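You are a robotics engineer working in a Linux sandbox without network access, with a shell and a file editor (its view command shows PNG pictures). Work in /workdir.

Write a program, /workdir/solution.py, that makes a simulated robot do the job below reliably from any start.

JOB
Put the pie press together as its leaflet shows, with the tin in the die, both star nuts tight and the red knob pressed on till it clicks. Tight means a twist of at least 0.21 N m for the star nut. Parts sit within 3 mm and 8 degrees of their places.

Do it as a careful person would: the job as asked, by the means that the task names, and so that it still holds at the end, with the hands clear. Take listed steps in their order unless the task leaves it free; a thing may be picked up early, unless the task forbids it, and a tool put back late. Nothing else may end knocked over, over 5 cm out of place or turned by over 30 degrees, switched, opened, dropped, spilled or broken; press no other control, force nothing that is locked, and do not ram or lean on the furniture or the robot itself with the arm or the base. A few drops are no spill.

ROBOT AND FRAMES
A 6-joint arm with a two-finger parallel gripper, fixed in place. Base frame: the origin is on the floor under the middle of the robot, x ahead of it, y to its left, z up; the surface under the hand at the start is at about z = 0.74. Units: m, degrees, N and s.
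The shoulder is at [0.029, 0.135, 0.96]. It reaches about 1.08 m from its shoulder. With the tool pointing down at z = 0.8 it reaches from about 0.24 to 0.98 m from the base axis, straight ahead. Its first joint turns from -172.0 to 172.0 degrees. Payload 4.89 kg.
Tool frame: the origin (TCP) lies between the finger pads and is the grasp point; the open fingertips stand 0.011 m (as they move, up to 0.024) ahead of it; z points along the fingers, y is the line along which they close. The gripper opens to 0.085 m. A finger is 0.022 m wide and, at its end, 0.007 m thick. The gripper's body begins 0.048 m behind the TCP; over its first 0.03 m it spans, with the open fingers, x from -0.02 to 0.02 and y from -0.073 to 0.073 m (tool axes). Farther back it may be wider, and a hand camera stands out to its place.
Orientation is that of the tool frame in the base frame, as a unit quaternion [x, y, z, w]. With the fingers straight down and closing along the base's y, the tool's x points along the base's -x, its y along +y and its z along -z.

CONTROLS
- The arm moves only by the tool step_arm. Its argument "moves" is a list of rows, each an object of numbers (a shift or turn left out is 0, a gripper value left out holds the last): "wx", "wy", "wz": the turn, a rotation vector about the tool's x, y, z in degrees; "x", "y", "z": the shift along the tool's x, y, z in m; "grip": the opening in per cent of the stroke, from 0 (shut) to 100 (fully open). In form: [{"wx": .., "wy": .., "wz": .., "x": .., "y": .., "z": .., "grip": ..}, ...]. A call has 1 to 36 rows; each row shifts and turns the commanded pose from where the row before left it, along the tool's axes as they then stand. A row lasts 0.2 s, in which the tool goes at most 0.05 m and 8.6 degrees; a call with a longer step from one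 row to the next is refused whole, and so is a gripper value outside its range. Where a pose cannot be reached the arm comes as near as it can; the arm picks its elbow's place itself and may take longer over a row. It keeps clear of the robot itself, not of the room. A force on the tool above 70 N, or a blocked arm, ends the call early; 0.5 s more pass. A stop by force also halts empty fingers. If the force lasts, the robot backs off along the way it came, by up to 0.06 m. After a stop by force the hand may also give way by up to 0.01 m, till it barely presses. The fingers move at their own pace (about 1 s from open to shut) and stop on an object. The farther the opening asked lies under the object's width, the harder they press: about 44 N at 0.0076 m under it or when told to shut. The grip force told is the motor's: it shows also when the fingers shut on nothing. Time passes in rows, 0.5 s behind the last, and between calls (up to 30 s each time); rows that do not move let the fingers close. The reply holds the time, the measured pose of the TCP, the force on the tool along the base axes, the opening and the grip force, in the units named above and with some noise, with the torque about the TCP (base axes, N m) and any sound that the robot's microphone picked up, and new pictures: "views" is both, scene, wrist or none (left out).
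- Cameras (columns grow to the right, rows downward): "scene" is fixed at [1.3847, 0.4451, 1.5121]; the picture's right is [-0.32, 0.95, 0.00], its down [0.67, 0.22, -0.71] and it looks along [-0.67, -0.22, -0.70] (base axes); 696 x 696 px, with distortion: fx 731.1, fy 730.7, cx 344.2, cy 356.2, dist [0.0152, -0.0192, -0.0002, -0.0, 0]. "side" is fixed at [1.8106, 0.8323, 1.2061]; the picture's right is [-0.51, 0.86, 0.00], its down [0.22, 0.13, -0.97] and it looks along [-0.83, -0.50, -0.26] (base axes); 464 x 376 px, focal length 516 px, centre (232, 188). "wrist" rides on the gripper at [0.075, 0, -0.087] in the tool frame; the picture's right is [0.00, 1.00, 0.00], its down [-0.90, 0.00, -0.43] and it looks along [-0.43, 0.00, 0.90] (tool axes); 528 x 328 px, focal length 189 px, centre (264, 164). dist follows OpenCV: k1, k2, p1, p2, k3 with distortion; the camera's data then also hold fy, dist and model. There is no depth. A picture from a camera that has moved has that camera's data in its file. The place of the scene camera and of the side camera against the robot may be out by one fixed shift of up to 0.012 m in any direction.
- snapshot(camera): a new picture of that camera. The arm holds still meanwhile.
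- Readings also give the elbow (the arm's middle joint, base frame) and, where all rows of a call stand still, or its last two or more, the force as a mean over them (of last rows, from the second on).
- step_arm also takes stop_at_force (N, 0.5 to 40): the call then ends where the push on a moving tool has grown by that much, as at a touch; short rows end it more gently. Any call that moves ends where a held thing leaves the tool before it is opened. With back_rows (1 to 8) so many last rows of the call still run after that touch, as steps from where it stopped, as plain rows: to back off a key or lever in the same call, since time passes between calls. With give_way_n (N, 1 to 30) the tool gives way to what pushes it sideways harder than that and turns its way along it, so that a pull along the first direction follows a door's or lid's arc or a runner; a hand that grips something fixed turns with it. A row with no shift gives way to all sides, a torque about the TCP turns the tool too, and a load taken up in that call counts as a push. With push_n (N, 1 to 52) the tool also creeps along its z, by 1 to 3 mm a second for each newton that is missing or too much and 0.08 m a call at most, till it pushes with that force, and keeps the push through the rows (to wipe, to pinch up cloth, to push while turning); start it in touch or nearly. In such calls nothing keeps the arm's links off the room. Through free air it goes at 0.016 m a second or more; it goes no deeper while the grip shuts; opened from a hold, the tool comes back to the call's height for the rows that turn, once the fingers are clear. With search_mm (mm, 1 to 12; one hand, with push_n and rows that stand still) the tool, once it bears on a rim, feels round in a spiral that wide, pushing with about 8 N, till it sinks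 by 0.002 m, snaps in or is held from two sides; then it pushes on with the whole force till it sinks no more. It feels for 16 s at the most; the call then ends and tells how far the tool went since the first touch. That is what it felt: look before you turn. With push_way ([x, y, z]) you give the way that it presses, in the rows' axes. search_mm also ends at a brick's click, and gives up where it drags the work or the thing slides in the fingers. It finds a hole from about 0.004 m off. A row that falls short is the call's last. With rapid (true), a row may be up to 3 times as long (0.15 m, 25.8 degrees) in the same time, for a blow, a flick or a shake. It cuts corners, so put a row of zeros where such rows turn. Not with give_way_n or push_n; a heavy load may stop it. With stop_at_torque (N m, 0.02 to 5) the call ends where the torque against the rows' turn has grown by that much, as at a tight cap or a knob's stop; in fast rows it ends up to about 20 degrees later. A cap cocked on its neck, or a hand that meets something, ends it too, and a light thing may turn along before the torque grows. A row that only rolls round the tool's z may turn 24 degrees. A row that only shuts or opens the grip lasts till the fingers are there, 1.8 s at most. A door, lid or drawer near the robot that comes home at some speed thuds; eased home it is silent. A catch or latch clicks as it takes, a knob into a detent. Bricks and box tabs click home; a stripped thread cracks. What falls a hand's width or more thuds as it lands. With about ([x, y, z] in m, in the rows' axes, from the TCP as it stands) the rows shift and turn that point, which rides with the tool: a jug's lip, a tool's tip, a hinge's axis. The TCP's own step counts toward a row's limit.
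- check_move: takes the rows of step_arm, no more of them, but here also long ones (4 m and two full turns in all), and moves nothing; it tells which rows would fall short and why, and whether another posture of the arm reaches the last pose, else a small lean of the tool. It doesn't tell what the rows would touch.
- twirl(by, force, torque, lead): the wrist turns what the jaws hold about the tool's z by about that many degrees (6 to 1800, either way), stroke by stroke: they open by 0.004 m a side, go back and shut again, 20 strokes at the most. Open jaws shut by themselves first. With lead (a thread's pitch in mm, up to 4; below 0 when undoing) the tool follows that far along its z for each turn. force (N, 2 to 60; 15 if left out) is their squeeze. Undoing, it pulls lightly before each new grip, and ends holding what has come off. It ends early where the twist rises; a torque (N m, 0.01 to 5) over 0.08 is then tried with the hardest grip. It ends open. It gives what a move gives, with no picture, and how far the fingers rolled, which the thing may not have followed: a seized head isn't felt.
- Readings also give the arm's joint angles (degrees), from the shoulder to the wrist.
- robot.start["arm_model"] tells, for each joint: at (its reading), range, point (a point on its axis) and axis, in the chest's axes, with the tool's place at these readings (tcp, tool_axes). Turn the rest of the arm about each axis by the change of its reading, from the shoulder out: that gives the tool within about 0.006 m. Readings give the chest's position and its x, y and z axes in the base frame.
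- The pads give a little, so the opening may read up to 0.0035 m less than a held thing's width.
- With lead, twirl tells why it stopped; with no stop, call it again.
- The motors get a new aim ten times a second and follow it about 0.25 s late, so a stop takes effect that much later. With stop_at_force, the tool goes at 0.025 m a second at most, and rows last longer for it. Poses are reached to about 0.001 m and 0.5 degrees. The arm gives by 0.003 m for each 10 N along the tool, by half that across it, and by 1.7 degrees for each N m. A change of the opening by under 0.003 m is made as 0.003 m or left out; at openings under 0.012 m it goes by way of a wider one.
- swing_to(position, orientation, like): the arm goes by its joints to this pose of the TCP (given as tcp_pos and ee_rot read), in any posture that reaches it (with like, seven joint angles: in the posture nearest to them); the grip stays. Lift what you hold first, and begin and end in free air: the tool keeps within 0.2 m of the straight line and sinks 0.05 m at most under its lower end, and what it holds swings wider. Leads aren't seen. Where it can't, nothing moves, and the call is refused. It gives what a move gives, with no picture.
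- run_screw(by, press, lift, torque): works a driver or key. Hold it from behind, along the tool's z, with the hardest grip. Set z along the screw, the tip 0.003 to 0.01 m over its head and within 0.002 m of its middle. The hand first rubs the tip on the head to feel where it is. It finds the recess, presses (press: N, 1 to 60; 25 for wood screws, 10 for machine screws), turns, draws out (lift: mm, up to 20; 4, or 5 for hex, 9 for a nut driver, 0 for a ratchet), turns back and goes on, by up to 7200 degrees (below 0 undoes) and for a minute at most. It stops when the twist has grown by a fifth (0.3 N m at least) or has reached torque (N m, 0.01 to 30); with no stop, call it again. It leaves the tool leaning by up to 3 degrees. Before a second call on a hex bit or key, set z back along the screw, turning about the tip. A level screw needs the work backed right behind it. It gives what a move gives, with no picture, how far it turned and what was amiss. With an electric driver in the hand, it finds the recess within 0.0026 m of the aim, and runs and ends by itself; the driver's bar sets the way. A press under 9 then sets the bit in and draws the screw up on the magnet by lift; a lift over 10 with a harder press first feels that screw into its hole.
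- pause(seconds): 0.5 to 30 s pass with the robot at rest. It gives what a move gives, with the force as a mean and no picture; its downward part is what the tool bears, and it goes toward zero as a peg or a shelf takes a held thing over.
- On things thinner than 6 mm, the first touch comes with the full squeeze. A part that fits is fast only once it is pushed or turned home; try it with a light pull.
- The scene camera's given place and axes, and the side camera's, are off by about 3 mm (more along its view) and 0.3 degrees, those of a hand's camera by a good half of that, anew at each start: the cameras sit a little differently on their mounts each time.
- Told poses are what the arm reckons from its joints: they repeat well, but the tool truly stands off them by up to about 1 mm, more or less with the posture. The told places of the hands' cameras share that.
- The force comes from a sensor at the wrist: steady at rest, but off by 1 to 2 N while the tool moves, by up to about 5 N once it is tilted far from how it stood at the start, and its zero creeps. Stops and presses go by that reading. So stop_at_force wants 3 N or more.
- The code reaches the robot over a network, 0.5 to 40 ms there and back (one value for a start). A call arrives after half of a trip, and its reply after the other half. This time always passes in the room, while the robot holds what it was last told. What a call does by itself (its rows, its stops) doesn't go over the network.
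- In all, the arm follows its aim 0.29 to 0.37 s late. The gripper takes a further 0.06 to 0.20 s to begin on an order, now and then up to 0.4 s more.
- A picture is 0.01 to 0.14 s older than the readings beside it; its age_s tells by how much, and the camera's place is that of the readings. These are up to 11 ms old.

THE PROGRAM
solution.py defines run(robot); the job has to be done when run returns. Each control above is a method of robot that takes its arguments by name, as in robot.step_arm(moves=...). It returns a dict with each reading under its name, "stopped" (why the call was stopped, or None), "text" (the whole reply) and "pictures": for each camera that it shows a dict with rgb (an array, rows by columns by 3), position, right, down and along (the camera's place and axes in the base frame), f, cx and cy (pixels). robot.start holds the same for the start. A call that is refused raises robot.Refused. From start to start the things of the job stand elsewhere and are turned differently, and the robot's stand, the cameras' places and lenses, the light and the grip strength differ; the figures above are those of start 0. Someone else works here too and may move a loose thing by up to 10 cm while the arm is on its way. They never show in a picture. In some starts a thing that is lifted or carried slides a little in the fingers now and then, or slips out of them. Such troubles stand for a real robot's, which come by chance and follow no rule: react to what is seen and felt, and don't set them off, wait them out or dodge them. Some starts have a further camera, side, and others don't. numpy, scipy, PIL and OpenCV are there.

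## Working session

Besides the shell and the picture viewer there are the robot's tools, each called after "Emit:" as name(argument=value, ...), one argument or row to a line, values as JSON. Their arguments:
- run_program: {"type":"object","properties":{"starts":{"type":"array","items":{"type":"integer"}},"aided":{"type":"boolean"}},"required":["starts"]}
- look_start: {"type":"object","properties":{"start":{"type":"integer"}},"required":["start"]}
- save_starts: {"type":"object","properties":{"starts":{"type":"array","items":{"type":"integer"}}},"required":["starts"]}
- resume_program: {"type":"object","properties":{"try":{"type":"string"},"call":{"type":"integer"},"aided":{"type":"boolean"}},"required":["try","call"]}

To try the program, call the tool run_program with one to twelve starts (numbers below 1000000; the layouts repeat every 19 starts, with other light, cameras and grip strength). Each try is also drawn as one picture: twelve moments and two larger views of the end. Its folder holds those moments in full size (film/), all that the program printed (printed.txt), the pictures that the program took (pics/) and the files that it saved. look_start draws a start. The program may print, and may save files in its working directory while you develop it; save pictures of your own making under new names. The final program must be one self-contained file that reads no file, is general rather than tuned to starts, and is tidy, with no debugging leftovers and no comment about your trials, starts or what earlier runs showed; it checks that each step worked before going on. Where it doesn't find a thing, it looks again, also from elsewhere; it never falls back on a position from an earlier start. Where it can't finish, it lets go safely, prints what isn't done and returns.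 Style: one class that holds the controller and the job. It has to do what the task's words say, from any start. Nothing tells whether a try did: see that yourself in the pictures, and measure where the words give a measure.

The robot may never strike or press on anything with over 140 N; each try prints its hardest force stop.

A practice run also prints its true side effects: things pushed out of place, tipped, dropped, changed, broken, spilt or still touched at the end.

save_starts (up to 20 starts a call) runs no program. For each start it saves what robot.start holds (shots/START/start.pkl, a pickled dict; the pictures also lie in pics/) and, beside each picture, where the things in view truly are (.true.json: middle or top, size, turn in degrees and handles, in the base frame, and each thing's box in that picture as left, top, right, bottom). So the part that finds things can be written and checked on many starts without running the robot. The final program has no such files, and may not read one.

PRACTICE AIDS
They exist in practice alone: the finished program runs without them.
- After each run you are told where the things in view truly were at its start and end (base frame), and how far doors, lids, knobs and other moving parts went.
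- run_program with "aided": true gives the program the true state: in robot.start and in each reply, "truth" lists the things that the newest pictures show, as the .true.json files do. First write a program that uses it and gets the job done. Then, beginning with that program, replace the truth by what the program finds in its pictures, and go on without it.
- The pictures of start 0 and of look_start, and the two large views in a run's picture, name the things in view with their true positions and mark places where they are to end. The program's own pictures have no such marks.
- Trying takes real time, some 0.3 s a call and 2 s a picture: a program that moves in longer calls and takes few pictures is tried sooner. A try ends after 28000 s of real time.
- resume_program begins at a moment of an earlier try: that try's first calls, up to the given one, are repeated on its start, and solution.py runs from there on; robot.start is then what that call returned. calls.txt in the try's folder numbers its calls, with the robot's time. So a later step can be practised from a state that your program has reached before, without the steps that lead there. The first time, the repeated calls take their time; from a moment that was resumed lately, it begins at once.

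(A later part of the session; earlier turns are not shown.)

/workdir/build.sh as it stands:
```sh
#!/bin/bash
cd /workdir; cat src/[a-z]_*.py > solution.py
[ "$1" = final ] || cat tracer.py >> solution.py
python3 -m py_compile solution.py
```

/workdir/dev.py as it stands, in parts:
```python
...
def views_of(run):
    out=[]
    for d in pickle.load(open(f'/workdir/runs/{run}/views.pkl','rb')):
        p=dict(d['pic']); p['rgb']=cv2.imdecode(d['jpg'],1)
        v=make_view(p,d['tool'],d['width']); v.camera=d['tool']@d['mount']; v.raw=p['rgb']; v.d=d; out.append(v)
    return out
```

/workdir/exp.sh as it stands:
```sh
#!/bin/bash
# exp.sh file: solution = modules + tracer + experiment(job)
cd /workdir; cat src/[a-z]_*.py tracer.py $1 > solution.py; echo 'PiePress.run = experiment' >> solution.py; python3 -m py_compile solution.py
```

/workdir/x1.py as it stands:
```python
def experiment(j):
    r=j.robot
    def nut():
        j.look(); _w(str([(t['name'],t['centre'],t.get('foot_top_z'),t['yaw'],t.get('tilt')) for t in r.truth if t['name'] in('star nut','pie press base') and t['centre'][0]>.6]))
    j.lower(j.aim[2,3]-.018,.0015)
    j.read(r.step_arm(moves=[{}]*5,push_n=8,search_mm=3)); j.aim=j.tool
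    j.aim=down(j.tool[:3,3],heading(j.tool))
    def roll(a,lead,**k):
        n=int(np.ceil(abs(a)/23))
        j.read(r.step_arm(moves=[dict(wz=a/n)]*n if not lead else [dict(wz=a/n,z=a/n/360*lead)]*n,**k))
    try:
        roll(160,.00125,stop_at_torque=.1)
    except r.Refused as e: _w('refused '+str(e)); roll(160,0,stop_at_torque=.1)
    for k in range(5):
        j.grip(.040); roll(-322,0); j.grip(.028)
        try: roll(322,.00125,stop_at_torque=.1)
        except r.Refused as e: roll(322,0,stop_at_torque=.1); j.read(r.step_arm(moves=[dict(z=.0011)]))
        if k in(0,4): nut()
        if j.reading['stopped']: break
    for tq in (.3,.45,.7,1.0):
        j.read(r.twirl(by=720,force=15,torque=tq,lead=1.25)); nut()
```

```bash
cd /workdir
awk '/^tighten_nuts/{p=1} /^fit_part collar/{p=0} p' runs/012_start0/log.txt | grep -v "fit  ->\|travel\|take_nut\| st1 \|st15 " | cut -c1-170 | tail -n 52; for s in 0 2 3; do echo; grep -A1 "^ screw\|^ height_off\|^height_off\|^ *= \|^ *look_for\|ush_n" runs/012_start$s/log.txt | grep "^ *= [-0-9(N]\|look_for\|ush_n" | cut -c1-130 | tr '\n' ' '; done
```

```text
  #214 t439 st14,orque=0.14 <648.3 183.6 889.6 h-143.2 l0.0> F(-4.6 -1.7 2.7) M(0.07 -0.11 0.03) w31.2 g21 
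  #216 t442 st5 <649.3 183.5 928.8 h-142.8 l0.0> F(0.3 -1.3 -0.2) M(0.19 0.04 -0.02) w40.3 g0 
 = (1930 False)
 height_off nut
  V69 #217 <649.3 183.5 928.7 h-142.7 l0.1> 
 = 4.098e-05
 screw nut 1930 23 0.15 0.004
    #218 t451 st36 <777.7 182.8 937.4 h134.4 l0.1> F(-0.6 -0.3 0.4) M(0.04 -0.09 -0.01) w43.2 g0 
    #219 t452 st5 <792.8 182.1 937.4 h165.6 l0.3> F(-0.8 0.0 0.4) M(0.00 -0.13 0.00) w43.2 g0 
   #221 t455 st7,force=5 <792.5 182.9 898.2 h165.6 l0.3> F(0.3 -1.1 0.1) M(0.16 0.03 0.00) w43.2 g0 
  #224 t461 st15,orque=0.15 <792.4 182.9 896.3 h-158.3 l0.0> F(-0.5 -0.5 0.1) M(0.03 -0.08 0.03) w32.0 g17 
  #228 t471 st15,orque=0.13 <792.1 183.0 895.4 h-158.4 l0.1> F(0.4 -0.5 3.8) M(0.08 0.03 0.03) w31.7 g16 
  #232 t483 st15,orque=0.12 <792.4 182.9 893.8 h-158.4 l0.1> F(-0.1 -0.2 3.0) M(0.03 -0.03 0.02) w31.2 g16 
  #236 t492 st15,orque=0.14 <792.1 183.1 892.2 h-158.3 l0.1> F(-0.4 -1.2 1.2) M(0.16 -0.09 0.02) w31.2 g16 
  #240 t502 st15,orque=0.15 <792.2 182.9 890.4 h-158.3 l0.2> F(-0.3 0.4 0.3) M(-0.02 -0.08 0.01) w32.0 g17 
  #244 t512 st14,orque=0.15 <792.4 182.5 889.3 h-144.3 l0.0> F(-0.3 -1.1 2.9) M(0.14 -0.03 0.03) w32.0 g20 
  #246 t515 st5 <792.1 183.0 929.0 h-143.8 l0.0> F(-0.2 -0.2 -0.4) M(0.05 -0.05 -0.01) w41.1 g0 
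 = (1930 False)
 height_off nut
  V70 #247 <792.1 183.0 928.8 h-143.8 l0.1> 
 = -0.0002257
 screw nut 1000 4 0.36 0.009
    #248 t524 st36 <792.1 182.8 929.7 h134.2 l0.2> F(0.1 -0.3 -0.2) M(0.05 0.00 -0.01) w43.9 g0 
    #249 t525 st5 <792.1 182.8 929.7 h165.8 l0.2> F(-0.8 -0.6 -0.4) M(0.09 -0.13 -0.01) w43.9 g0 
   #251 t528 st7,force=5 <792.2 183.2 890.5 h165.8 l0.2> F(0.0 -0.1 0.6) M(0.02 -0.01 0.01) w43.9 g0 
  #254 t539 st36,orque=0.34 <792.3 183.2 890.5 h25.8 l0.3> F(0.2 -1.5 0.0) M(0.21 0.01 0.02) w31.7 g43 
  #255 t546 st36,orque=0.34 <792.3 183.1 890.0 h-114.3 l0.1> F(0.0 -0.3 0.5) M(0.18 0.02 0.04) w31.7 g42 
  #256 t550 st11,orque=0.32 <792.4 182.8 889.7 h-158.4 l0.3> F(-0.4 0.0 -2.1) M(0.27 -0.05 0.05) w31.7 g43 
  #260 t562 st36,orque=0.35 <792.1 183.0 890.6 h125.4 l0.4> F(0.9 -0.9 0.2) M(0.12 -0.07 -0.11) w32.0 g37 stopped in row 11: the torque grew by the amount asked; the comm
  #262 t565 st5 <792.2 182.9 930.7 h125.7 l0.3> F(1.1 -0.3 -0.7) M(0.06 0.14 -0.02) w40.8 g0 
 = (364.4 True)
 height_off nut
  V71 #263 <792.2 182.9 930.5 h125.8 l0.4> 
 = -0.0006418
 screw nut 1000 4 0.36 0.009
    #264 t568 st8 <648.3 183.1 931.1 h167.1 l0.2> F(0.1 -0.7 0.6) M(0.10 0.01 0.01) w43.7 g0 
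   #266 t571 st7,force=5 <648.6 183.0 891.3 h167.0 l0.2> F(-0.7 -0.8 0.3) M(0.13 -0.11 0.01) w43.7 g0 
  #269 t583 st36,orque=0.36 <647.9 183.4 891.1 h50.7 l0.2> F(-0.4 0.8 0.2) M(-0.02 -0.06 -0.08) w30.7 g41 stopped in row 31: the torque grew by the amount asked; the comm
  #271 t586 st5 <647.9 183.3 931.0 h50.7 l0.3> F(-0.6 0.4 -0.3) M(-0.05 -0.09 -0.01) w40.8 g0 
 = (116.4 True)
 height_off nut
  V72 #272 <647.9 183.3 930.9 h50.7 l0.2> 
 = 0.0001028
 screw nut 1000 4 0.36 0.009
    #273 t591 st17 <791.6 184.1 929.6 h166.1 l0.2> F(0.4 -0.5 1.3) M(0.08 0.05 0.01) w43.9 g0 
   #275 t594 st7,force=5 <792.4 183.9 889.7 h166.1 l0.0> F(0.3 -0.5 0.6) M(0.08 0.02 0.00) w43.9 g0 
  #278 t598 st36,orque=0.3 <791.8 183.0 889.8 h164.5 l0.3> F(-1.6 -1.4 1.2) M(0.14 0.01 -0.28) w31.2 g44 stopped in row 2: the torque grew by the amount asked; the comman
  #280 t600 st5 <791.8 183.2 929.9 h164.9 l0.3> F(-0.5 -0.9 -0.1) M(0.13 -0.08 -0.01) w40.8 g0 
 = (1.541 True)
 height_off nut
  V73 #281 <791.8 183.2 929.8 h165.1 l0.2> 
 = 0.0003617

 look_for_missing  = 0.0004182 = -0.001886   #63 t135 st5,ush_n=8,h_way=(0.085 -0.003542 0.9964),ch_mm=3.5 <718.5 182.9 815.0 h-1.6 l5.4> F(-1.8 -0.6 4.0) M(0.04 -0.01 0.24) = -0.0003957 = -0.0008479 = 0.0008028   #115 t242 st5,ush_n=8,h_way=(0.1725 0.00134 0.985),ch_mm=3.5 <644.3 183.9 844.3 h-0.1 l11.0> F(-0.5 -0.1 7.1) M(-0.03 -0.03 -0.0 = 0.0003999 = -0.001103 = -0.001137   #167 t343 st5,ush_n=8,h_way=(-0.001774 -0.002113 1),ch_mm=3.5 <792.0 182.8 897.7 h0.5 l0.4> F(-1.6 -0.9 6.5) M(-0.06 -0.01 -0.02 = 0.0006822 = -0.0004065  = (1930 False)  = 4.098e-05  = (1930 False)  = -0.0002257  = (364.4 True)  = -0.0006418  = (116.4 True)  = 0.0001028  = (1.541 True)  = 0.0003617 = 0.0004593 = 0.0008076  #318 t668 st5,ush_n=20,h_way=(0.000599 -0.000601 1) <721.7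 183.3 945.8 h-0.2 l0.1> F(-1.1 -0.9 15.8) M(0.23 0.07 0.01) w0.0 g34   #319 t670 st5,ush_n=35,h_way=(0.000599 -0.000601 1) <721.5 183.7 944.6 h-0.2 l0.4> F(-3.0 -0.2 31.5) M(0.18 0.21 0.00) w0.0 g34 h 
 look_for_missing   look_for_missing [0.696, 0.0394, 0.8392] = -0.0001506 = -0.002851 = -0.000806 = -0.002338 = -0.0008408 = -0.0006664  look_for_missing [0.4948, 0.3125, 0.8262] = -0.001205 = -0.0005704 = 0.0005207 = 0.0004758  = (1930 False)  = -0.0006625  = (1930 False)  = -0.0003209  = (376.2 True)  = -5.585e-05  = (127.4 True)  = 0.0005212  = (0.8185 True)  = 0.0005367 = 0.0008668 = 0.0002739  #334 t713 st5,ush_n=20,h_way=(0.001201 0.0005988 1) <653.6 114.8 946.7 h-0.1 l0.5> F(-0.6 0.6 16.0) M(-0.02 0.16 -0.02) w0.0 g37   #335 t715 st5,ush_n=35,h_way=(0.001201 0.0005988 1) <654.1 115.0 945.6 h-0.1 l0.6> F(-0.8 0.4 31.4) M(0.06 0.29 -0.01) w0.0 g37 h 
 look_for_missing  = -0.0001236 = -0.00361   #63 t144 st5,ush_n=8,h_way=(-0.0004064 -0.002216 1),ch_mm=3.5 <696.0 67.4 815.0 h-13.0 l0.3> F(1.0 -0.1 4.1) M(-0.04 -0.06 -0.07 = -0.0003348 = -0.0006758 = 0.0008446 = -0.0006797 = -0.002022 = -0.0007015 = -0.0001344 = -0.0003612  = (1930 False)  = -0.0001023  = (1930 False)  = -0.00115  = (386.3 True)  = 0.001014  = (113.3 True)  = -0.0004951  = (1.455 True)  = 0.0001585 = 0.0007497 = -0.0004759  #314 t709 st5,ush_n=20,h_way=(-0.001789 0.000206 1) <696.1 66.4 946.0 h-13.1 l0.2> F(-0.2 -0.7 16.0) M(0.11 0.08 0.00) w0.0 g42   #315 t711 st5,ush_n=35,h_way=(-0.001789 0.000206 1) <696.1 66.4 945.0 h-13.1 l0.3> F(-2.0 -0.1 31.4) M(0.16 0.17 0.01) w0.0 g42 h 
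```

```bash
cd /workdir && ls && wc -l src/*.py tracer.py && cat build.sh exp.sh
```

```text
__pycache__
build.sh
data.py
dev.py
dimfit.py
exp.sh
lib0.py
pics
runs
shots
solution.py
src
start0
t1.py
t2.py
t3.py
t4.py
t5.py
t6.py
t7.py
t8.py
t9.py
tools.py
tracer.py
v
x1.py
   77 src/a_geom.py
  146 src/b_shapes.py
   29 src/c_hand.py
  118 src/d_vision.py
  166 src/e_find.py
  111 src/f_room.py
  449 src/g_job.py
   68 tracer.py
 1164 total
#!/bin/bash
cd /workdir; cat src/[a-z]_*.py > solution.py
[ "$1" = final ] || cat tracer.py >> solution.py
python3 -m py_compile solution.py
#!/bin/bash
# exp.sh file: solution = modules + tracer + experiment(job)
cd /workdir; cat src/[a-z]_*.py tracer.py $1 > solution.py; echo 'PiePress.run = experiment' >> solution.py; python3 -m py_compile solution.py
```

```bash
cd /workdir && cat src/g_job.py
```

```text
# ---------------------------------------------------------------------------- the job

# In mm: the width across the fingers, how far their tips reach below the part's top, and the height of its
# underside above the table where it enters the press, where it comes to rest, and where it is home.
PARTS = {kind: Record(width=width * MM, depth=depth * MM, mouth=mouth * MM, rest=rest * MM, home=home * MM)
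         for kind, width, depth, mouth, rest, home in [
             ('die', 60, 15, 25, 19, 19), ('tin', 50.5, 5, 55, 33.7, 33.7), ('plate', 58, 6.5, 140, 54.8, 54.8),
             ('punch', 12, 50, 63, 34.7, 34.7), ('sleeve', 23.3, 20, 140, 62.8, 62.8),
             ('crosshead', 32, 13, 159, 106.2, 106.2), ('bush', 29.3, 8.5, 159, 110.2, 110.2),
             ('nut', 31.5, 10, 140, 129.3, 122.2), ('collar', 25.3, 10, 159, 132.2, 132.2),
             ('knob', 39.5, 20, 159, 147.7, 146.7)]}
# The leaflet's steps: a part, and its place along the line of the posts (mm).
STEPS = [('die', 0), ('tin', 0), ('plate', 0), ('punch', 0), ('sleeve', POST), ('sleeve', -POST), ('crosshead', 0),
         ('bush', 0), ('nut', POST), ('nut', -POST), ('collar', 0), ('knob', 0)]

HIGH = TABLE + 0.31     # at this height the hand is above everything on the table
HOVER = 0.06            # the hand looks at a part from this far above its grip
PLAY = 0.012            # how much wider than a part the fingers open
SQUEEZE = 0.006         # how much narrower than a part they are told to shut
PITCH = 0.00125         # of the posts' thread
ROLL = 162              # how far the wrist may roll to either side
TWIST = 0.36            # N m, to which the nuts are tightened


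class PiePress:
    """Drives the robot through the leaflet's steps."""

    def __init__(self, robot):
        self.robot = robot
        self.mount = CAMERA_MOUNT
        self.base = self.leaflet = self.held = None
        self.loose, self.fitted = [], []
        self.unknown = np.zeros((0, 3))
        self.clicked = False
        self.read(robot.start)
        self.aim = self.tool

    # ------------------------------------------------------------------------ moving

    def read(self, reply):
        self.reading = reply
        self.tool = pose(reply['tcp_pos'], Rotation.from_quat(reply['ee_rot']).as_rotvec(degrees=True))
        self.width = reply['grip_width']
        sounds = ' '.join(line for line in reply['text'].splitlines() if line.startswith('heard'))
        self.clicked |= 'snap' in sounds or 'click' in sounds
        return reply

    def follow(self, poses, opening=None, **options):
        """Runs through the poses from the present aim. Returns whether it got through without a stop."""
        for first in range(0, len(poses), 36):
            rows = []
            for goal in poses[first:first + 36]:
                step, self.aim = inverse(self.aim) @ goal, goal
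                rows.append({key: round(float(value), 7) for key, value in zip(
                    ('x', 'y', 'z', 'wx', 'wy', 'wz'), (*step[:3, 3], *turn_of(step)))})
            if opening is not None:
                rows[0]['grip'] = per_cent(opening)
            if self.read(self.robot.step_arm(moves=rows, **options))['stopped']:
                return False
        return True

    def glide(self, poses, opening=None):
        """A move through free air, after which the aim is checked against the measured pose."""
        done = self.follow(poses, opening)
        miss = inverse(self.aim) @ self.tool
        trust = 0.3 if done and np.linalg.norm(miss[:3, 3]) < 0.002 and np.linalg.norm(turn_of(miss)) < 1 else 1
        self.aim = self.aim @ pose(miss[:3, 3] * trust, turn_of(miss) * trust)
        return done

    def move(self, goal, step=0.02):
        return self.glide(between(self.aim, goal, step))

    def rise(self, height):
        return self.move(within_reach(shifted(self.aim, UP * height)), 0.01)

    def lower(self, level, step, force=5):
        """Sinks till the TCP is at this level. Returns whether it was stopped first."""
        if self.follow(between(self.aim, shifted(self.aim, UP * (level - self.aim[2, 3])), step), stop_at_force=force):
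            return False
        self.aim = shifted(self.aim, UP * (self.tool[2, 3] - self.aim[2, 3]))
        return True

    def push(self, force, **options):
        """Bears straight down with a force, from a touch."""
        way = [float(value) for value in -self.aim[2, :3]]
        self.read(self.robot.step_arm(moves=[{}] * 5, push_n=force, push_way=way, **options))
        self.aim = shifted(self.aim, self.tool[:3, 3] - self.aim[:3, 3])

    def roll(self, angle, pace=23.0, lead=0.0, **options):
        """Turns about the tool's axis, following a lead. Returns how far it went, and whether it was stopped."""
        start, before = self.aim, posture(self.tool).roll
        shares = np.linspace(0, angle, int(abs(angle) / pace) + 2)[1:]
        if self.follow([start @ pose((0, 0, lead * a / 360), (0, 0, a)) for a in shares], **options):
            return angle, False
        angle = before - posture(self.tool).roll
        self.aim = start @ pose((0, 0, lead * angle / 360), (0, 0, angle))
        return angle, True

    def grip(self, opening):
        self.read(self.robot.step_arm(moves=[dict(grip=per_cent(opening))]))

    def holds(self, kind):
        return abs(self.width - PARTS[kind].width) < 0.0035 and self.reading['grip_force'] > 4

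    def standing_things(self, without=None):
        """The kinds and poses of the press and of the parts that are not in the hand."""
        things = [('base', self.base)] if self.base is not None else []
        things += [(part.kind, self.base @ part.pose) for part in self.fitted if part is not without]
        return things + [(part.kind, part.pose) for part in self.loose if part is not without]

    def obstacles(self, without=None):
        """Point sets on all that the hand has to keep clear of."""
        points = [apply(frame, SKINS[kind]) for kind, frame in self.standing_things(without)]
        return points + ([apply(self.leaflet, LEAFLET_SKIN)] if self.leaflet is not None else [])

    def travel(self, goal, opening=None):
        """Goes up, across and down to a pose, no higher than it takes to clear everything."""
        points = np.vstack(self.obstacles() + [np.zeros((1, 3))])
        width, load, hang = max(self.width, opening or 0), None, 0.025
        if self.held:
            outline = apply(self.held.hold, SKINS[self.held.kind])
            load, hang = (outline.min(axis=0), outline.max(axis=0)), max(outline[:, 2].max(), hang)
        height = max(self.aim[2, 3], goal[2, 3], TABLE + hang + 0.04)
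        while True:
            up, over = (within_reach(shifted(end, UP * (height - end[2, 3]))) for end in (self.aim, goal))
            if height > HIGH + hang or all(clearance(way, width, points, load) > 0.016
                                           for way in [up] + between(up, over, 0.02)):
                break
            height += 0.02
        return self.glide(between(self.aim, up, 0.025) + between(up, over, 0.035) + between(over, goal, 0.025), opening)

    # ------------------------------------------------------------------------ finding the work

    def look(self):
        self.read(self.robot.step_arm(moves=[{}], views='wrist'))
        view = make_view(self.reading['pictures']['wrist'], width=self.width)
        view.tool = view.camera @ inverse(CAMERA_MOUNT)
        view.tool[:3, 3] = self.tool[:3, 3]
        view.camera = view.tool @ self.mount
        return view

    def look_over(self, point, turn=0, lean=0):
        """A view with the open hand at a point, or as far above it as is safe."""
        tool = within_reach(down(point, bearing(point) + turn, lean))
        points = np.vstack(self.obstacles() + [self.unknown])
        while tool[2, 3] < HIGH and clearance(tool, STROKE, points) < 0.018:
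            tool = within_reach(shifted(tool, UP * 0.02))
        self.travel(tool, STROKE)
        return self.look()

    def survey(self):
        """Finds the press and the leaflet, calibrates the wrist camera on the press, and finds the parts."""
        guess = find_base([make_view(self.robot.start['pictures']['scene'])], np.array([0.3, 0.0]), 0.95)
        ahead = bearing(self.tool[:3, 3])
        spots = [guess[:3, 3]] if guess is not None else []
        spots += [SHOULDER + pose(turn=(0, 0, ahead + turn))[:3, 0] * 0.62 for turn in (10, -25, 45, -60, 80)]
        for spot in spots:
            outward = unit((spot - SHOULDER) * (1, 1, 0))
            views = [self.look_over(spot + along * outward + UP * (HIGH - spot[2])) for along in (-0.2, 0, 0.2)]
            self.base = find_base(views, spot, 0.35)
            if self.base is not None:
                break
        else:
            raise RuntimeError('the press was not found')
        centre = self.base[:3, 3]
        self.leaflet = find_leaflet(views, centre)
        views += [self.look_over(centre + UP * 0.175, turn, lean)
                  for turn, lean in ((0, 25), (70, 0), (140, 0), (0, -22), (-70, 0), (-140, 0))]
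        self.calibrate(views)
        self.take_stock(views)
        self.unknown = unknown_things(views, centre, self.obstacles())
        self.look_for_missing()

    def calibrate(self, views):
        """Fits the place of the press and the seat of the wrist camera together."""
        def place(x, view):
            return inverse(view.tool @ CAMERA_MOUNT @ pose(x[4:7], x[7:])) @ self.base @ standing(*x[:4])
        x, share, _ = fit(SHAPES['base'], views, place, [0.005, 0.005, 0.0003, 2] + [0.003] * 3 + [0.25] * 3,
                          (5, 3, 2, 1.5, 1.5))
        if share < 0.5:
            raise RuntimeError('the press could not be measured')
        self.base, self.mount = self.base @ standing(*x[:4]), CAMERA_MOUNT @ pose(x[4:7], x[7:])
        for view in views:
            view.camera = view.tool @ self.mount

    def missing(self):
        kinds = [kind for kind, _ in STEPS]
        for part in self.loose + self.fitted + ([self.held] if self.held else []):
            kinds.remove(part.kind)
        return kinds

    def take_stock(self, views):
        """Adds to the loose parts those that are missing and show in the views, the clearest first."""
        found = [(merit, kind, frame) for kind in set(self.missing()) for merit, frame in candidates(
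            kind, views, self.base[:3, 3], 0.55, self.base[2, 3] + (0.012 if kind == 'plate' else 0))]
        for merit, kind, frame in sorted(found, key=lambda item: -item[0]):
            if merit > 0.42 and kind in self.missing() and not any(
                    overlap(apply(frame, SKINS[kind]), points) for points in self.obstacles()):
                self.loose.append(Record(kind=kind, pose=frame))

    def look_for_missing(self, near=None):
        """Looks round a point, then all round the press, till no part is missing."""
        centre = self.base[:3, 3]
        looks = [] if near is None else [(near * (1, 1, 0) + UP * (TABLE + 0.18), turn, 0) for turn in (0, 70, -70)]
        for turn in (0, 50, -50, 110, -110, 180):
            way = pose(turn=(0, 0, bearing(centre) + turn))[:3, 0]
            looks.append((centre + 0.25 * way + UP * 0.2, 0, 20 if abs(turn) < 60 else 0))
        views = []
        for look in looks:
            if self.missing():
                views.append(self.look_over(*look))
                self.take_stock(views)

    # ------------------------------------------------------------------------ planning

    def cost(self, tool, width, points):
        """How unwelcome a pose and the straight way up from it are; infinite where they can't be had."""
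        arm = posture(tool)
        spare = min(arm.spare, posture(shifted(tool, UP * HOVER)).spare)
        if spare < 0.008 or abs(arm.roll) > ROLL:
            return np.inf
        gap = min(clearance(shifted(tool, UP * height), width, points) for height in (0, 0.02, HOVER))
        if gap < 0.001:
            return np.inf
        return (40 * max(1 - gap / 0.016, 0) ** 2 + 6 * max(1 - spare / 0.025, 0) + abs(arm.roll) / 90
                + 4 * (1 - max(clearance(tool, width, self.unknown), 0) / 0.03))

    def plan_release(self, kind, hold, place):
        """The cost of the best way to bring a held part to its place, and its pose on the press for that."""
        points = np.vstack(self.obstacles())
        frames = [place @ pose(turn=(0, 0, yaw)) for yaw in range(0, 360, 180 if LOOKS[kind][2] == 180 else 15)]
        above = UP * (0.015 if kind == 'tin' else 0)
        costs = [self.cost(shifted(self.base @ frame, above) @ inverse(hold), PARTS[kind].width + PLAY, points)
                 for frame in frames]
        return min(costs), frames[int(np.argmin(costs))]

    def plan_grasp(self, part, place):
        """The best hold on a part: its pose in the tool frame."""
        facts, top = PARTS[part.kind], SHAPES[part.kind].height
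        points, long = np.vstack(self.obstacles(part)), LOOKS[part.kind][2] == 180
        best, chosen = np.inf, None
        for lean in (0, 5, -5, 10, -10, 15, -15, 20, 25, 30, 35, 40):
            depth = min(facts.depth, top - 0.0015 - 0.011 * np.sin(np.radians(abs(lean))))
            for aside in (0, 0.009, -0.009, 0.018, -0.018) if long else (0,):
                tool = down((aside, 0, top - depth), 0, lean) @ pose((0, 0, -fingertip(facts.width)))
                cost = (1 + long) * (abs(lean) / 3 + (lean != 0)) + abs(aside) * 500
                if cost < best:
                    cost += self.plan_release(part.kind, inverse(tool), place)[0]
                for yaw in range(0, 360, 180 if long else 15) if cost < best else ():
                    turned = pose(turn=(0, 0, yaw)) @ tool
                    total = cost + self.cost(part.pose @ turned, facts.width + PLAY, points)
                    if total < best:
                        best, chosen = total, inverse(turned)
        if chosen is None:
            raise RuntimeError(f'the {part.kind} is out of reach')
        return chosen

    # ------------------------------------------------------------------------ picking

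    def covers(self, without=None):
        """The shapes near the hand that may hide something."""
        return [(SHAPES[kind], frame) for kind, frame in self.standing_things(without) if apart(frame, self.tool) < 0.2]

    def confirm(self, part, view):
        """Whether a loose part is where it was; if so, its pose is measured anew."""
        frame, share, count = refine(part.kind, [view], part.pose, 0.004, self.covers(part))
        if share > 0.42 and count > 15:
            part.pose = frame
        return share > 0.42 and count > 15

    def pick(self, part, place):
        """Takes a loose part up. Returns whether it is in the hand; if not, it counts as missing."""
        facts, hold = PARTS[part.kind], self.plan_grasp(part, place)
        there = (self.travel(shifted(part.pose @ inverse(hold), UP * HOVER), facts.width + PLAY)
                 and self.confirm(part, self.look()))
        if there:
            goal = part.pose @ inverse(hold)
            self.move(shifted(goal, UP * (HOVER - 0.008)))
            if not self.lower(goal[2, 3], 0.004) and self.confirm(part, self.look()):
                self.grip(facts.width - SQUEEZE)
                view = self.look()
                if self.holds(part.kind) and self.confirm(part, view):
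                    part.hold, part.first_view, self.held = inverse(view.tool) @ part.pose, view, part
                else:
                    self.grip(facts.width + PLAY)
            self.rise(goal[2, 3] + HOVER - self.aim[2, 3])
        self.loose = [other for other in self.loose if other is not part]
        return self.still_held()

    def still_held(self):
        if self.held and not self.holds(self.held.kind):
            self.held = None
        return self.held is not None

    def follow_slide(self):
        """Looks at the held part and notes where it now sits. Returns how far its underside has slid."""
        part, view = self.held, self.look()

        def place(x, _):
            return inverse(self.mount) @ pose(x[:3], (0, x[3], 0)) @ part.hold
        for some in (part.first_view, view):
            fit(SHAPES[part.kind], [some], place, (0.003, 0.0005, 0.003, 4), (4, 2.5, 1.5, 1.5))
        return 0.0

    def let_go(self):
        self.grip(PARTS[self.held.kind].width + PLAY)
        self.held = None

    def put_back(self):
        """Sets the held part down where it was taken from."""
        part = self.held
        goal = part.pose @ inverse(part.hold)
        self.travel(shifted(goal, UP * 0.02))
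        self.lower(goal[2, 3] - 0.008, 0.0015)
        self.let_go()
        self.loose.append(part)
        self.rise(HOVER)

    # ------------------------------------------------------------------------ fitting

    def insert(self, place):
        """Brings the held part to its place on the press. Returns whether it rests there."""
        part, facts = self.held, PARTS[self.held.kind]
        frame = self.plan_release(part.kind, part.hold, place)[1]
        above = UP * (facts.mouth - facts.rest)
        self.travel(shifted(self.base @ frame @ inverse(part.hold), above + UP * 0.02))
        if not self.still_held():
            return False
        self.follow_slide()
        goal = self.base @ frame @ inverse(part.hold)
        self.move(shifted(goal, above + UP * 0.004), 0.004)
        tips = apply(goal, [(x, 0, fingertip(facts.width)) for x in (-0.011, 0.011)])[:, 2].min()
        end = goal[2, 3] + (self.base[2, 3] + facts.mouth - tips if part.kind == 'tin' else 0)
        for _ in range(4):
            self.lower(end - 0.005, 0.0015)
            if not self.still_held() or self.tool[2, 3] < end + 0.0025:
                break
            self.push(8, search_mm=3.5)
        if self.still_held():
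            self.follow_slide()
            if self.tool[2, 3] < end + 0.0025:
                part.pose = shifted(frame, (inverse(self.base) @ self.tool @ part.hold - frame)[:3, 3] * (1, 1, 0))
                self.let_go()
                self.fitted.append(part)
        self.rise(goal[2, 3] + max(above[2] + 0.02, HOVER) - self.aim[2, 3] if self.held else 0.05)
        return any(other is part for other in self.fitted)

    def fit_part(self, kind, along):
        place = standing(along * MM, 0, PARTS[kind].rest)
        for _ in range(6):
            part = next((part for part in self.loose if part.kind == kind), None)
            if part is None:
                raise RuntimeError(f'the {kind} was not found')
            if self.pick(part, place) and self.insert(place):
                return part
            if self.held:
                self.put_back()
            else:
                self.look_for_missing(self.tool[:3, 3])
        raise RuntimeError(f'the {kind} would not go into its place')

    def height_off(self, part):
        """How far above its expected pose a fitted part shows, or None where it doesn't show."""
        view, frame = self.look(), self.base @ part.pose
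        covers = self.covers(part)
        trials = []
        for yaw in range(0, 60, 10) if part.kind == 'nut' else (0,):
            def place(x, _, yaw=yaw):
                return inverse(view.camera) @ frame @ standing(x[1], x[2], x[0], yaw + x[3])
            x, share, count = fit(SHAPES[part.kind], [view], place, (0.003, 0.0002, 0.0002, 3), covers=covers)
            trials.append((share, x[0]))
        share, height = max(trials)
        return height if share > 0.4 else None

    # ------------------------------------------------------------------------ nuts and knob

    def take_nut(self, nut):
        """Brings the open hand round a nut on its post, with the wrist wound back."""
        facts = PARTS['nut']
        tips = (self.base @ nut.pose)[:3, 3] + UP * (SHAPES['nut'].height - facts.depth)
        goal = down(tips + UP * fingertip(facts.width), bearing(tips) + ROLL)
        self.travel(shifted(goal, UP * 0.04), facts.width + PLAY)
        self.move(shifted(goal, UP * 0.025))
        if self.lower(goal[2, 3], 0.004):
            raise RuntimeError('the hand does not fit round a nut')

    def screw(self, nut, most, pace, twist, squeeze):
        """Turns a nut down stroke by stroke till it resists with a twist. Returns its turn, and whether it did."""
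        self.take_nut(nut)
        turned, resists = 0.0, False
        while turned < most and not resists:
            self.roll(posture(self.aim).roll - ROLL)
            self.grip(PARTS['nut'].width - squeeze)
            if not self.holds('nut'):
                raise RuntimeError('a nut is not on its post')
            while turned < most and not resists and (room := posture(self.aim).roll + ROLL) > 1:
                angle, resists = self.roll(min(most - turned + 0.1, room, 35 * pace), pace, PITCH,
                                           stop_at_torque=max(twist - abs(self.reading['moment'][2]), 0.05))
                turned += angle
            self.grip(PARTS['nut'].width + 0.009)
        nut.pose = shifted(nut.pose, -UP * PITCH * turned / 360)
        self.rise(0.04)
        return turned, resists

    def tighten_nuts(self):
        """Runs both nuts down to the crosshead, then tightens them by turns till neither gives any more."""
        nuts, facts = [part for part in self.fitted if part.kind == 'nut'], PARTS['nut']
        for nut in nuts[::-1]:
            self.screw(nut, (facts.rest - facts.home - 0.0004) / PITCH * 360, 23, 0.15, 0.004)
            self.height_off(nut)
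        for count in range(6):
            turned, tight = self.screw(nuts[count % 2], 1000, 4, TWIST, 0.009)
            self.height_off(nuts[count % 2])
            if count and tight and turned < 20:
                return
        raise RuntimeError('the nuts do not stay tight')

    def press_knob(self, knob):
        """Presses the knob with the shut fingertips, harder each time, till it clicks."""
        top = (self.base @ knob.pose)[:3, 3] + UP * (SHAPES['knob'].height + fingertip(0))
        goal = down(top, heading(self.aim))
        self.grip(0)
        self.travel(shifted(goal, UP * 0.02))
        self.move(shifted(goal, UP * 0.008))
        self.lower(goal[2, 3] - 0.006, 0.001)
        for force in (20, 35, 45, 52, 52):
            if not self.clicked:
                self.push(force)
        self.rise(0.06)
        if not self.clicked:
            raise RuntimeError('the knob did not click')

    # ------------------------------------------------------------------------ the whole job

    def run(self):
        self.survey()
        for kind, along in STEPS:
            self.clicked = False
            part = self.fit_part(kind, along)
            self.height_off(part)
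            if kind == 'nut' and along < 0:
                self.tighten_nuts()
            elif kind == 'knob':
                self.press_knob(part)
        self.rise(0.06)


def run(robot):
    PiePress(robot).run()
```

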